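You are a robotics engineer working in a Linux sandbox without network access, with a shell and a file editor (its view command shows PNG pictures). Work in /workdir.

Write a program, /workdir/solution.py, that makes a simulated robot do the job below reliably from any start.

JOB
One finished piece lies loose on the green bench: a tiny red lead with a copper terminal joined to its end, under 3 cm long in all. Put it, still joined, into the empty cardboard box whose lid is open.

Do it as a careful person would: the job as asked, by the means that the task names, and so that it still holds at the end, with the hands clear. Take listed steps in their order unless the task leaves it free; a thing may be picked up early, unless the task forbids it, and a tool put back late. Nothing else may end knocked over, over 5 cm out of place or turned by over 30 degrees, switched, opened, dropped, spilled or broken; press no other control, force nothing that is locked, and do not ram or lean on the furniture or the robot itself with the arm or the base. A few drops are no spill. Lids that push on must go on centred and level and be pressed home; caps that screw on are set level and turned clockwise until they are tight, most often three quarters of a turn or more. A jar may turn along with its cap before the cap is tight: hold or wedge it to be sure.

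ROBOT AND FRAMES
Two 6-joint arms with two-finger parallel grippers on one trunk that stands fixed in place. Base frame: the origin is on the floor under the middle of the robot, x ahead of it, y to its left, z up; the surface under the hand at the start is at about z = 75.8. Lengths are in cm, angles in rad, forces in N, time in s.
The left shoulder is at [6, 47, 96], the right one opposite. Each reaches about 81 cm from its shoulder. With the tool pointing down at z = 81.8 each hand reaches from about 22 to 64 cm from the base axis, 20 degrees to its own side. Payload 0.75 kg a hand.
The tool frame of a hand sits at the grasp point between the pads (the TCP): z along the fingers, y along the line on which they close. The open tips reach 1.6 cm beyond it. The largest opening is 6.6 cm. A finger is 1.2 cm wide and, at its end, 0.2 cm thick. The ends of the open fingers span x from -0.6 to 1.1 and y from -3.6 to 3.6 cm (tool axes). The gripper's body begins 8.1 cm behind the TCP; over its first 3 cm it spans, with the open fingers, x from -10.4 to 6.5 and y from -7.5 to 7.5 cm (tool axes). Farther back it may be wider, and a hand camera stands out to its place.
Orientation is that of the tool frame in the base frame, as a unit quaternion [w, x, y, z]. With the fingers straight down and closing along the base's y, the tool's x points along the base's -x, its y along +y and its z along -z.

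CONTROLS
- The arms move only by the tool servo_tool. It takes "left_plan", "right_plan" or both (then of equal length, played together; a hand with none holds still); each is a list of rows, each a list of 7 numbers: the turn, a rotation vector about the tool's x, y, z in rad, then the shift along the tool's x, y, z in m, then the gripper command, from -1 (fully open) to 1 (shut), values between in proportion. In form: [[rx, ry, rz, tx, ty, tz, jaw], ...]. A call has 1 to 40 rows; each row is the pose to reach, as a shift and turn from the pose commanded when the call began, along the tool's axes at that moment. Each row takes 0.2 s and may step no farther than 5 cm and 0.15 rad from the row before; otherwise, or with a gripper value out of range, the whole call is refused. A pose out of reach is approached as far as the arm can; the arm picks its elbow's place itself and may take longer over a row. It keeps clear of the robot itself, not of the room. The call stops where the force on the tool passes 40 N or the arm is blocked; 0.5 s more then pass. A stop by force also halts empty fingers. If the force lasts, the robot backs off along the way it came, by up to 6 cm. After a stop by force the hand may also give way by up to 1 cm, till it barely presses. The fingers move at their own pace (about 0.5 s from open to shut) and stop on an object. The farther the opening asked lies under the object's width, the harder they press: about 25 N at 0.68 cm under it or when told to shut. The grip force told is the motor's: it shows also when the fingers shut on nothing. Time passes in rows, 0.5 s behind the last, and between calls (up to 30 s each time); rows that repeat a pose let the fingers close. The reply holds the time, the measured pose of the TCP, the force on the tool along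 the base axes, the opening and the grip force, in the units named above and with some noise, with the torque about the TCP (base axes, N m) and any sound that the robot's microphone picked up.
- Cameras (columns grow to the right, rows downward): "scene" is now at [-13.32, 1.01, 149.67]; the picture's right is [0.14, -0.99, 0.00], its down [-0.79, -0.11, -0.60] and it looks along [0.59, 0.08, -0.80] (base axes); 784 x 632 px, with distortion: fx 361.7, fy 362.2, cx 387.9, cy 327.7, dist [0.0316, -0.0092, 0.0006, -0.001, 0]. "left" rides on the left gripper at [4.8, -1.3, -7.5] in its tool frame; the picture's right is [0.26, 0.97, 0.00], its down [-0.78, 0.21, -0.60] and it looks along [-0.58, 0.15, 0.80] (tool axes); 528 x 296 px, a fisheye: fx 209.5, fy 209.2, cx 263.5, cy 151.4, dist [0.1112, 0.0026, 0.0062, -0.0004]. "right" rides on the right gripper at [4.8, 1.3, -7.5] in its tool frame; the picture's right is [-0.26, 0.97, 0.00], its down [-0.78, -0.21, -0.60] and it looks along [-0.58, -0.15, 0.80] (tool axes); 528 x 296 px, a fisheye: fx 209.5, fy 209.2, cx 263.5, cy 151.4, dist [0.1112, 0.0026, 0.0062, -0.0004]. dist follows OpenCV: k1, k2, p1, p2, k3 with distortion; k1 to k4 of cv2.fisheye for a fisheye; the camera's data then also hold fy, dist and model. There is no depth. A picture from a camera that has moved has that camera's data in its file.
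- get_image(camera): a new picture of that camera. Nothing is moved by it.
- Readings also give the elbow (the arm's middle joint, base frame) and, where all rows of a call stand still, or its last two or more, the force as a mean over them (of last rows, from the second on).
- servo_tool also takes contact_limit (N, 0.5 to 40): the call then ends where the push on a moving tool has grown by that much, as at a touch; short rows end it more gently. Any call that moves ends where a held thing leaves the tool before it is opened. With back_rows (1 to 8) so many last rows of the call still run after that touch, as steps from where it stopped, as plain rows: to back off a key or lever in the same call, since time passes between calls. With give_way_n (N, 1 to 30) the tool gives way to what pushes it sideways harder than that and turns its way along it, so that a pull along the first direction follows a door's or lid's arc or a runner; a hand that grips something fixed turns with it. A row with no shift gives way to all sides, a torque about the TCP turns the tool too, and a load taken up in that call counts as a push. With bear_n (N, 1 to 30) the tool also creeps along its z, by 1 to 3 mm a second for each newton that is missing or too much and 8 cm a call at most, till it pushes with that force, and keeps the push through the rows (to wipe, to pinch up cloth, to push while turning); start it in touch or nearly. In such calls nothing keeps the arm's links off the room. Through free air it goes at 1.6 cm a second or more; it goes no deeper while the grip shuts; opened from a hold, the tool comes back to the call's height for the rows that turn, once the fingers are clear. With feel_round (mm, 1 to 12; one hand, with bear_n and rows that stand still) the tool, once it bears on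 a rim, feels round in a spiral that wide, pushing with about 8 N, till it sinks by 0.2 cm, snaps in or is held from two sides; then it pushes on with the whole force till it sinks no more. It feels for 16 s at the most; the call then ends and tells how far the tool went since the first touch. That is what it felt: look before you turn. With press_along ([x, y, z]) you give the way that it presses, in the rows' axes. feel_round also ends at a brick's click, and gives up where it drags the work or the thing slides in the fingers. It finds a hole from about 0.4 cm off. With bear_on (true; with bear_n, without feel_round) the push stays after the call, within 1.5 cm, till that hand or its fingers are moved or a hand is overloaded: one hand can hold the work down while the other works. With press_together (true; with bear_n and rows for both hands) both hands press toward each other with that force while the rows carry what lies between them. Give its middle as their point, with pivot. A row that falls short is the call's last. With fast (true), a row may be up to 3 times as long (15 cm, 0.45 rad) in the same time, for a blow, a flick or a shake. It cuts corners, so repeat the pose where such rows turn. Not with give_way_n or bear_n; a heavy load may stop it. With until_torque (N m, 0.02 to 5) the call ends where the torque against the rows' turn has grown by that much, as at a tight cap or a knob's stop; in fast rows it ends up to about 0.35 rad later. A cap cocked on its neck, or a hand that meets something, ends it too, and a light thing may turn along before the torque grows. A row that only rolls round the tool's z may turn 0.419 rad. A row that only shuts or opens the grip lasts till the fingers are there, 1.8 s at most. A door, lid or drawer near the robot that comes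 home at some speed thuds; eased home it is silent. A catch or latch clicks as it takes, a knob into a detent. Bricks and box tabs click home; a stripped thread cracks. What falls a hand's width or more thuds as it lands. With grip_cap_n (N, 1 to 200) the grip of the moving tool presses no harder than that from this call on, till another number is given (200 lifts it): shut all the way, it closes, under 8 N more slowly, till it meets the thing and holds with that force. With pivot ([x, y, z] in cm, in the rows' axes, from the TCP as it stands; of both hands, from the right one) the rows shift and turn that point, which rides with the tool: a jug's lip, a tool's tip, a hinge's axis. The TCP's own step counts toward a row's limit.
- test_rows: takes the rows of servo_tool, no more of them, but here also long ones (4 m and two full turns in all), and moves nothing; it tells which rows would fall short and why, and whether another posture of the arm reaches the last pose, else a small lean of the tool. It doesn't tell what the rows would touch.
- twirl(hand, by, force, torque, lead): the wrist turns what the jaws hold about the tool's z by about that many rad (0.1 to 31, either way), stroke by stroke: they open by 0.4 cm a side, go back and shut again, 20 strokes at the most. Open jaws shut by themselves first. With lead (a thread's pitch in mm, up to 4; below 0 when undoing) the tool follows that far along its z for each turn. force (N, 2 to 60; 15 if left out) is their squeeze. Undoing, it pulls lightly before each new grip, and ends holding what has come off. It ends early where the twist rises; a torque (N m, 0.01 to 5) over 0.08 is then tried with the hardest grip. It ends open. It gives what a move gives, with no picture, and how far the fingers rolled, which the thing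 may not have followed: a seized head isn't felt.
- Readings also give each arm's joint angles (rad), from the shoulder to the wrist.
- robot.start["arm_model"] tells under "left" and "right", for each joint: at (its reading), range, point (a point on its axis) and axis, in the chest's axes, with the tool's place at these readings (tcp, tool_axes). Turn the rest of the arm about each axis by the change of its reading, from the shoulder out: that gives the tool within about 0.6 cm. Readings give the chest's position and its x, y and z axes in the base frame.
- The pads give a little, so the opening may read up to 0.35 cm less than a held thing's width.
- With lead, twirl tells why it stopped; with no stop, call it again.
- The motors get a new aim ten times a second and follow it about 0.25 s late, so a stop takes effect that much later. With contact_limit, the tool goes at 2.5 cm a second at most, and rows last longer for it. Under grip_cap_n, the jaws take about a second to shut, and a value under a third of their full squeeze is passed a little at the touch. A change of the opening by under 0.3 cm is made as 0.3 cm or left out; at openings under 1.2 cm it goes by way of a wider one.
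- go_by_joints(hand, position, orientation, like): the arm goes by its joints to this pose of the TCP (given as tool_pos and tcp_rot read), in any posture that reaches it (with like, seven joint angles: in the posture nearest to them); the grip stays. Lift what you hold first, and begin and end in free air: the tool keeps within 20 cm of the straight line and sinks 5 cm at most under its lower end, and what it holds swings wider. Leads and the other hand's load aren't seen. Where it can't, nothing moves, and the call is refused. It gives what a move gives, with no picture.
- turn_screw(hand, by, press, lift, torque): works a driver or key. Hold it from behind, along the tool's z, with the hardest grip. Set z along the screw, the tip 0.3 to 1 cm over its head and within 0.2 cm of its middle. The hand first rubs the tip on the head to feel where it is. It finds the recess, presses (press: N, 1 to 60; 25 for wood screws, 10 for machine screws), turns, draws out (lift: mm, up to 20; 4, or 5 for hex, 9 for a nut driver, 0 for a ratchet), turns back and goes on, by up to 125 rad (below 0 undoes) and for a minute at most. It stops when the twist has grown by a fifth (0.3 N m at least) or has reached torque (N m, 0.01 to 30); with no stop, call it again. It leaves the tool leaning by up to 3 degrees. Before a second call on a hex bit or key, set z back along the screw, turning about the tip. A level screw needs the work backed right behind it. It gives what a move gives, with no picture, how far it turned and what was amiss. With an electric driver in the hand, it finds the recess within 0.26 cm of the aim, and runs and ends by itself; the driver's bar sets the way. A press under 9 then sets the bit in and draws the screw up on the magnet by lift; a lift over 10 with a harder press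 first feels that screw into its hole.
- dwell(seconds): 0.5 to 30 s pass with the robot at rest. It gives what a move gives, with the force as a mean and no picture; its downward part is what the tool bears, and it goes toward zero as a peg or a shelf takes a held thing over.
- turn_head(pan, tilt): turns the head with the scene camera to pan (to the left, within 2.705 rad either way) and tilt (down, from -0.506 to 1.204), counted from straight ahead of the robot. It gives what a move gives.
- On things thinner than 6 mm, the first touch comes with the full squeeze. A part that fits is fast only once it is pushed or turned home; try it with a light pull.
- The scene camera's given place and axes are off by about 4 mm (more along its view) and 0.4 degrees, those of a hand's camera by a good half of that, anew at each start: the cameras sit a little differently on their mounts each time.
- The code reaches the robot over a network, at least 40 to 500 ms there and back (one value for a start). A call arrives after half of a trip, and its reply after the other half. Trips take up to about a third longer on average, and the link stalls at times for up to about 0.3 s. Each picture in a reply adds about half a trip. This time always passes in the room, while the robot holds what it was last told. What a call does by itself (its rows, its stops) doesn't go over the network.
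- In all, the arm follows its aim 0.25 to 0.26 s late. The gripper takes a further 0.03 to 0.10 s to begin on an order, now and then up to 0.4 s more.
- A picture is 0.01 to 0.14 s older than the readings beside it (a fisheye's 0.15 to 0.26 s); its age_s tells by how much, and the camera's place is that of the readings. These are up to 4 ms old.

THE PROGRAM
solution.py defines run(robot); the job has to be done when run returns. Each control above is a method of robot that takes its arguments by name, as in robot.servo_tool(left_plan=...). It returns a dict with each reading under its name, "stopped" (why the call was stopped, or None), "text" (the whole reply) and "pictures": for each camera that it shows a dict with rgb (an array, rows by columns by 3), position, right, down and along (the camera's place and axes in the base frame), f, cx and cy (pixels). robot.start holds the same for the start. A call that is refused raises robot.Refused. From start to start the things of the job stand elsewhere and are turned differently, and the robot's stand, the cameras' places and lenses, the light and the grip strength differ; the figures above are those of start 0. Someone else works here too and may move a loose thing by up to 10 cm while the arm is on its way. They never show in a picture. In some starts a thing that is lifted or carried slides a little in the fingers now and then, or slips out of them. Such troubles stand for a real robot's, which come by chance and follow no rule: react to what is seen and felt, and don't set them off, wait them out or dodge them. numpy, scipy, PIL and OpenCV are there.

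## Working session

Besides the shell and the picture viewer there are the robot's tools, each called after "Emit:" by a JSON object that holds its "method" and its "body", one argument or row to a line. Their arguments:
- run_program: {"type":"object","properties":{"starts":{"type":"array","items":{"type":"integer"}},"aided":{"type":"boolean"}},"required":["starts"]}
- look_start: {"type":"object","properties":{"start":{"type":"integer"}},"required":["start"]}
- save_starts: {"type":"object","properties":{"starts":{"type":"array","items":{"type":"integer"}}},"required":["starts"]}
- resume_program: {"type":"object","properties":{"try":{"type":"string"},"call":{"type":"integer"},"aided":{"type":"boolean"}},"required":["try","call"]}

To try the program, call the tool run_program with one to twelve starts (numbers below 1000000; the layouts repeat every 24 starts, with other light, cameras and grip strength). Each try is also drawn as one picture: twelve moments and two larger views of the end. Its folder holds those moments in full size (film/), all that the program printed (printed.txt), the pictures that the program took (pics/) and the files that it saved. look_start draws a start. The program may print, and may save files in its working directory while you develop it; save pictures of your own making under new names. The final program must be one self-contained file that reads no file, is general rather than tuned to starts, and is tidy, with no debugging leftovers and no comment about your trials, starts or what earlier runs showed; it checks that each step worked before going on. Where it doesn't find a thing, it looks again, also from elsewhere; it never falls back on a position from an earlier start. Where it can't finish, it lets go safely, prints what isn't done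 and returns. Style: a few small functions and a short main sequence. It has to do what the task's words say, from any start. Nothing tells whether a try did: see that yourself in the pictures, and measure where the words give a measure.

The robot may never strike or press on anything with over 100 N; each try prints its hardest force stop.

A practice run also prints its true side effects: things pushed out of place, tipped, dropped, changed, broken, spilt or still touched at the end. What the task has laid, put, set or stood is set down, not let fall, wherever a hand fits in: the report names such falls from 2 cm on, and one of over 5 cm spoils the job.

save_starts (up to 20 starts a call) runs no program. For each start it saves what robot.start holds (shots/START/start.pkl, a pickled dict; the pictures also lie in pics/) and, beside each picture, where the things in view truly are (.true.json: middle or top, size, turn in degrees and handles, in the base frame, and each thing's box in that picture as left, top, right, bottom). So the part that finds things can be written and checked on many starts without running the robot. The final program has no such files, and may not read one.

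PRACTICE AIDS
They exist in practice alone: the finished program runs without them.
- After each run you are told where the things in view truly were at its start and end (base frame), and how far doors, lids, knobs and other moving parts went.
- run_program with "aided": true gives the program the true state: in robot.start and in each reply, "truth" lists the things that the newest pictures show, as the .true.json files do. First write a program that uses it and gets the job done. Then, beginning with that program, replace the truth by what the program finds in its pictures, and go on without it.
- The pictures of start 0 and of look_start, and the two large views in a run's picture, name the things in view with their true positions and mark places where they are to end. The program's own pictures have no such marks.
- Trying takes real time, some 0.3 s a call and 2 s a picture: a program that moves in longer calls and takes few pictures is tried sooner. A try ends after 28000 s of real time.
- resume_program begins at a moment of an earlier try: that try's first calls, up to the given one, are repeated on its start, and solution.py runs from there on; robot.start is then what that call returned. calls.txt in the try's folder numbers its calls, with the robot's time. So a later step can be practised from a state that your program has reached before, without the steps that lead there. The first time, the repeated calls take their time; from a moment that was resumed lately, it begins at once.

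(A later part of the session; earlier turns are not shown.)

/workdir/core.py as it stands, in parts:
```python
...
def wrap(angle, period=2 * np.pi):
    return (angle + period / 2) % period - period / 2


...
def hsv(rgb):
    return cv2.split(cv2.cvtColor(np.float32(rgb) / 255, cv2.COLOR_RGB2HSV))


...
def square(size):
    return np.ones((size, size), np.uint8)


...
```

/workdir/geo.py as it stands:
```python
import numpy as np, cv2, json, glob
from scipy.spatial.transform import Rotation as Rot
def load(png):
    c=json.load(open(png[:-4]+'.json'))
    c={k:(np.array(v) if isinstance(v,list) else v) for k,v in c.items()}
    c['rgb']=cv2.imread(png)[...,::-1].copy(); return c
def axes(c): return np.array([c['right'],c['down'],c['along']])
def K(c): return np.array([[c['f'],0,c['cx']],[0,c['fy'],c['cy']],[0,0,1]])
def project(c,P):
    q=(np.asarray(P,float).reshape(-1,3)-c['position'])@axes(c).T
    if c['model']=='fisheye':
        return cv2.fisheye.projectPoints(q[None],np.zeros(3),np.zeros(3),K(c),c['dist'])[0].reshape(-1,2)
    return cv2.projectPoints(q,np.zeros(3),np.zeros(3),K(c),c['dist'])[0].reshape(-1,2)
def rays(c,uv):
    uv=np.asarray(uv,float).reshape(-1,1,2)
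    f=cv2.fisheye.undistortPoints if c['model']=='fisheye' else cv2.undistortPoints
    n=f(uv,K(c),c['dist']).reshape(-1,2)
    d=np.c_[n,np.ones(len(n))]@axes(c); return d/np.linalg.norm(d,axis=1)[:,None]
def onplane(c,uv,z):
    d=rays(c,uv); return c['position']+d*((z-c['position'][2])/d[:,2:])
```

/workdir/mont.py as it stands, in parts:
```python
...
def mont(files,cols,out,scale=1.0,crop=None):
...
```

View /workdir/v/a.png

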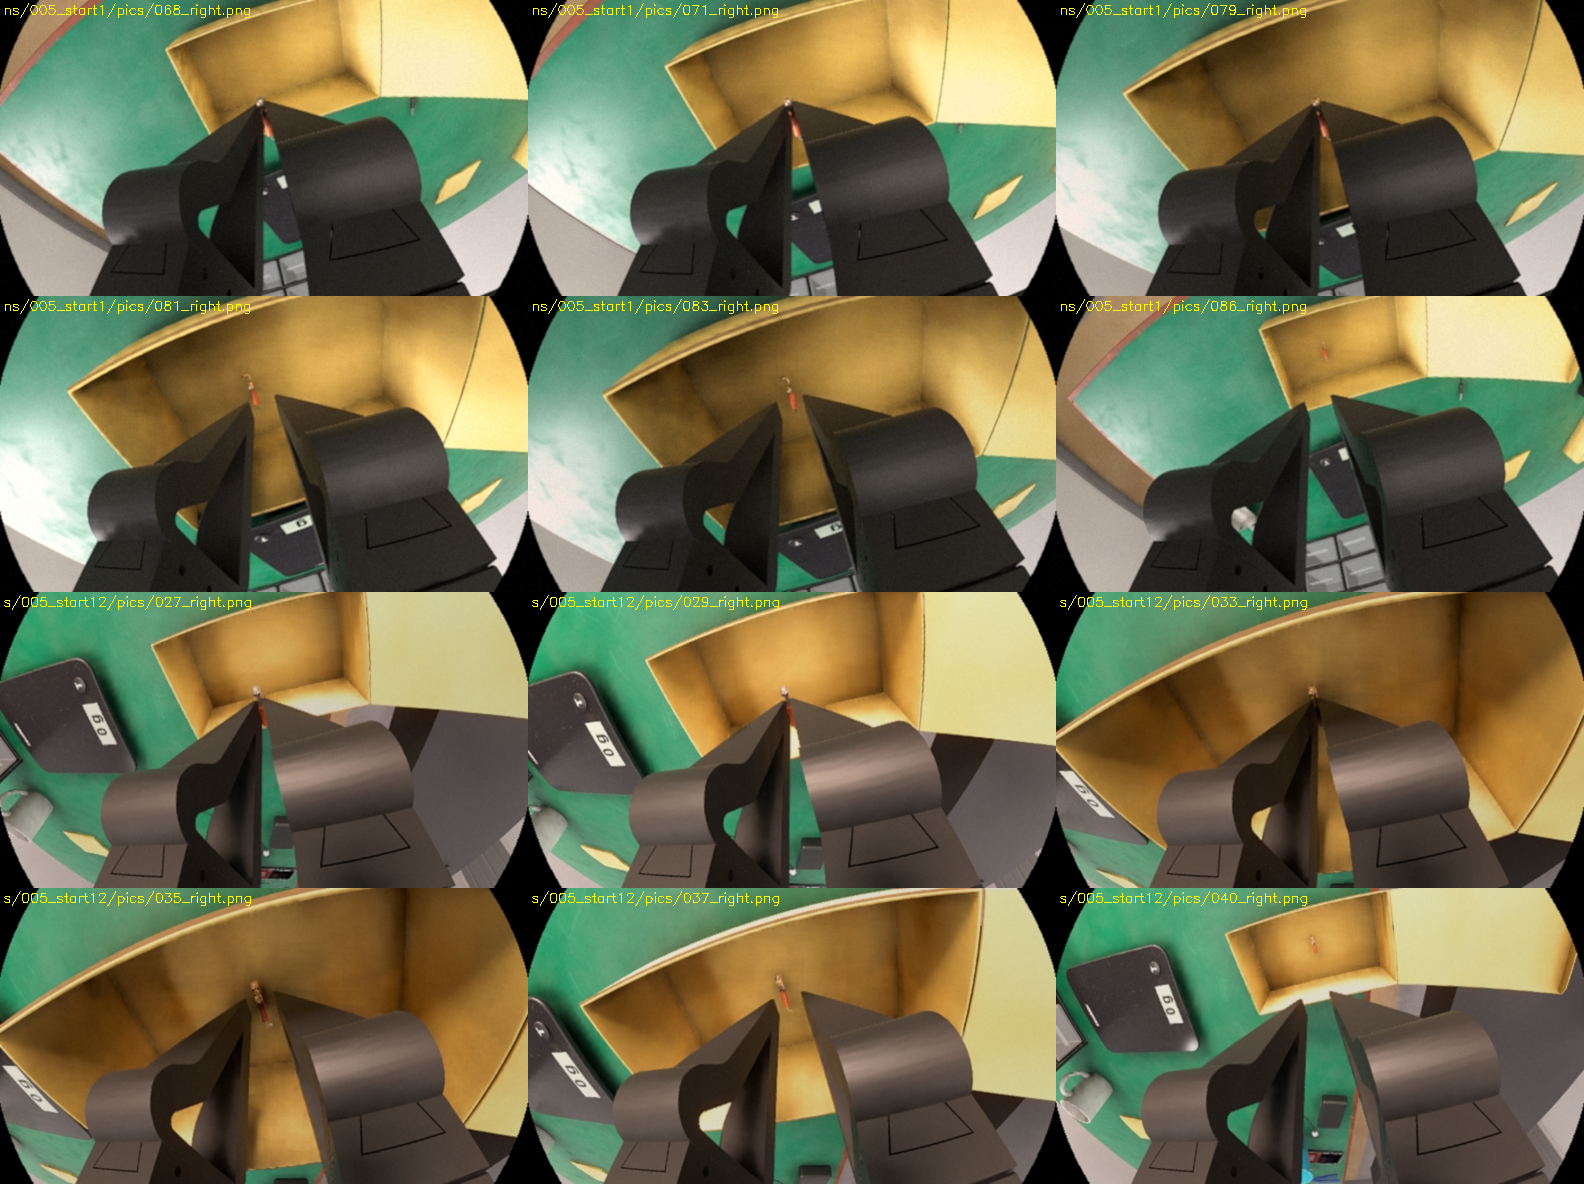

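```bash
cd /workdir && cat > t_inbox.py <<'EOF'
from core import *
import geo,mont,glob
fs=['runs/005_start1/pics/%03d_right.png'%i for i in (66,68,81,83,86)]+['runs/005_start12/pics/%03d_right.png'%i for i in (24,27,35,37,40)]
ims=[]
for f in fs:
    rgb=cv2.GaussianBlur(geo.load(f)['rgb'],(0,0),0.7)
    ground=cv2.medianBlur(rgb,15)
    r=lambda a:np.log((np.float32(a[...,0])+10)/(np.float32(a[...,1])+10))
    hue,sat,val=hsv(ground)
    card=(hue>25)&(hue<85)&(sat>0.3)&(val>0.2)
    ex=(r(rgb)-r(ground))*card
    ims.append(np.hstack([rgb[:170,100:430,::-1],cv2.applyColorMap(np.uint8(np.clip(ex*500,0,255)),cv2.COLORMAP_JET)[:170,100:430]]))
    print(f,ex.max(),np.unravel_index(ex.argmax(),ex.shape))
mont.mont(ims,2,'v/a.png',1.2)
EOF
python t_inbox.py
```

```text
runs/005_start1/pics/066_right.png 0.41686374 (np.int64(124), np.int64(268))
runs/005_start1/pics/068_right.png 0.5833765 (np.int64(133), np.int64(271))
runs/005_start1/pics/081_right.png 0.42669293 (np.int64(230), np.int64(195))
runs/005_start1/pics/083_right.png 0.39341438 (np.int64(157), np.int64(448))
runs/005_start1/pics/086_right.png 0.4119798 (np.int64(111), np.int64(237))
runs/005_start12/pics/024_right.png 0.4659869 (np.int64(131), np.int64(264))
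runs/005_start12/pics/027_right.png 0.52826345 (np.int64(131), np.int64(264))
runs/005_start12/pics/035_right.png 0.4342313 (np.int64(119), np.int64(260))
runs/005_start12/pics/037_right.png 0.4117664 (np.int64(231), np.int64(247))
runs/005_start12/pics/040_right.png 0.40388972 (np.int64(0), np.int64(318))
```

View /workdir/v/a.png

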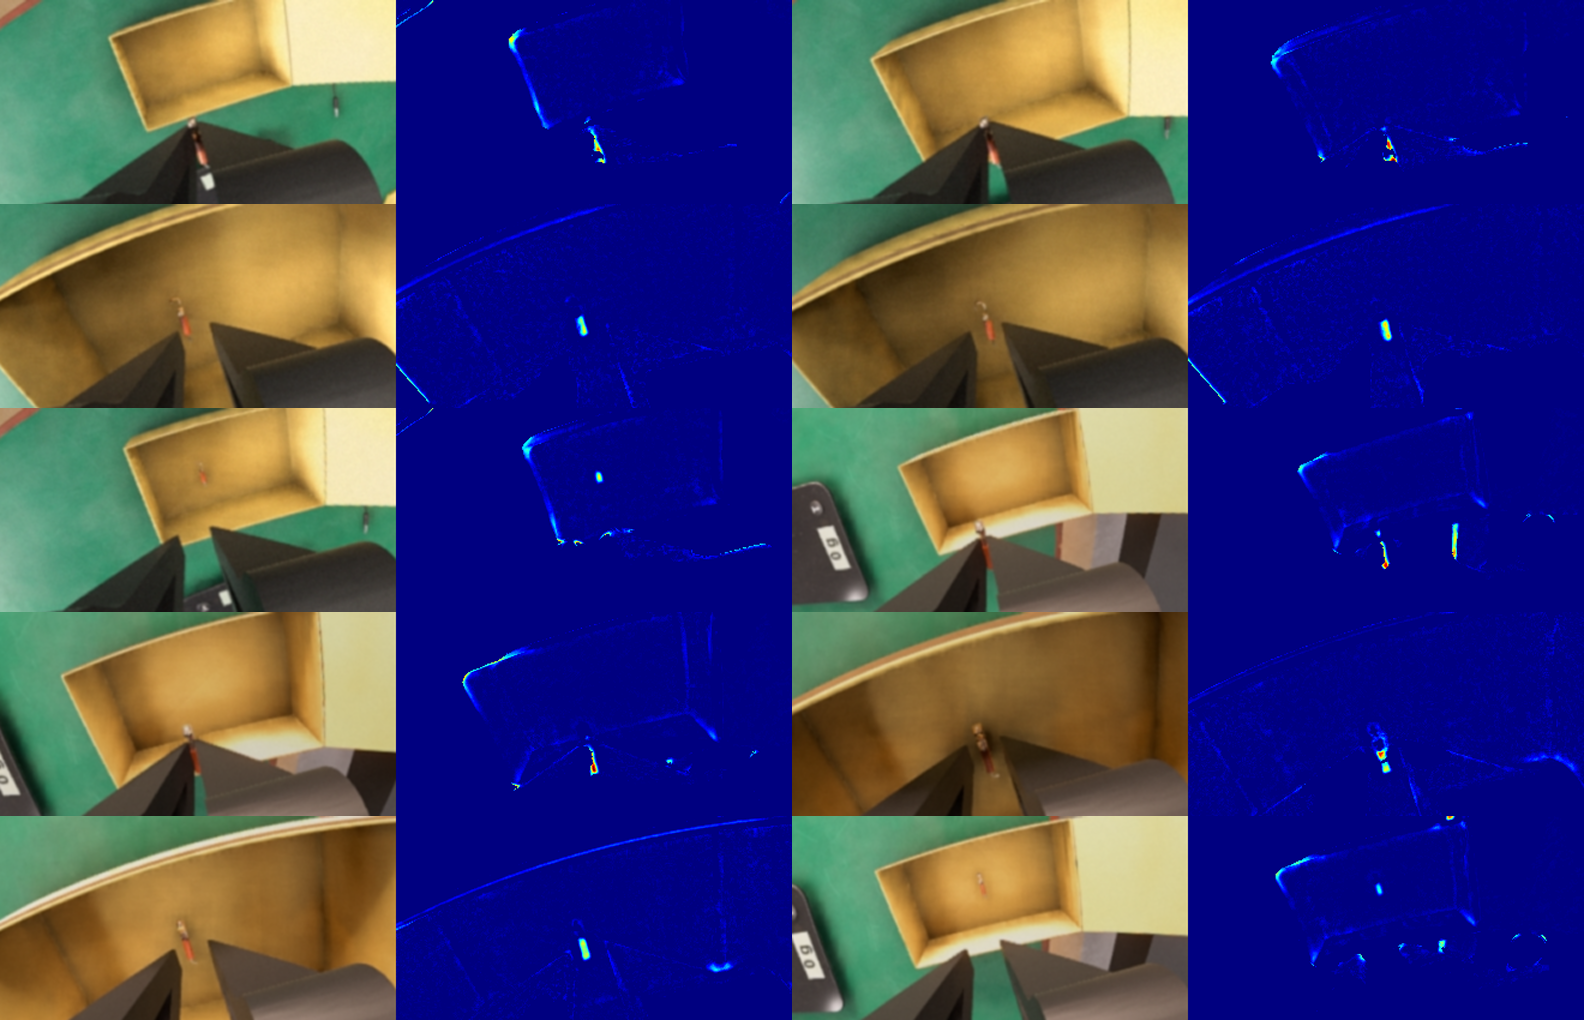

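```bash
cd /workdir && cat > t_inbox.py <<'EOF'
from core import *
import geo,mont,glob
fs=['runs/005_start1/pics/%03d_right.png'%i for i in (66,68,81,83,86)]+['runs/005_start12/pics/%03d_right.png'%i for i in (24,27,35,37,40)]
ims=[]
for f in fs:
    rgb=cv2.GaussianBlur(geo.load(f)['rgb'],(0,0),0.7)
    hue,sat,val=hsv(rgb); hue=wrap(hue,360)
    g=hsv(cv2.medianBlur(rgb,15))
    card=(g[0]>25)&(g[0]<85)&(g[1]>0.3)&(g[2]>0.2)
    card=cv2.erode(np.uint8(card),square(7))
    ex=(g[0]-hue)*card*(sat>0.3)
    ims.append(np.hstack([rgb[:170,100:430,::-1],cv2.applyColorMap(np.uint8(np.clip(ex*10,0,255)),cv2.COLORMAP_JET)[:170,100:430]]))
    print(f,ex.max(),np.unravel_index(ex.argmax(),ex.shape))
mont.mont(ims,2,'v/a.png',1.2)
EOF
python t_inbox.py
```

```text
runs/005_start1/pics/066_right.png 16.266228 (np.int64(36), np.int64(197))
runs/005_start1/pics/068_right.png 16.764694 (np.int64(43), np.int64(183))
runs/005_start1/pics/081_right.png 25.739372 (np.int64(89), np.int64(83))
runs/005_start1/pics/083_right.png 15.3969345 (np.int64(94), np.int64(89))
runs/005_start1/pics/086_right.png 15.369465 (np.int64(103), np.int64(281))
runs/005_start12/pics/024_right.png 15.499981 (np.int64(104), np.int64(259))
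runs/005_start12/pics/027_right.png 14.1783085 (np.int64(131), np.int64(265))
runs/005_start12/pics/035_right.png 21.68853 (np.int64(269), np.int64(320))
runs/005_start12/pics/037_right.png 15.597263 (np.int64(92), np.int64(103))
runs/005_start12/pics/040_right.png 16.085901 (np.int64(0), np.int64(317))
```

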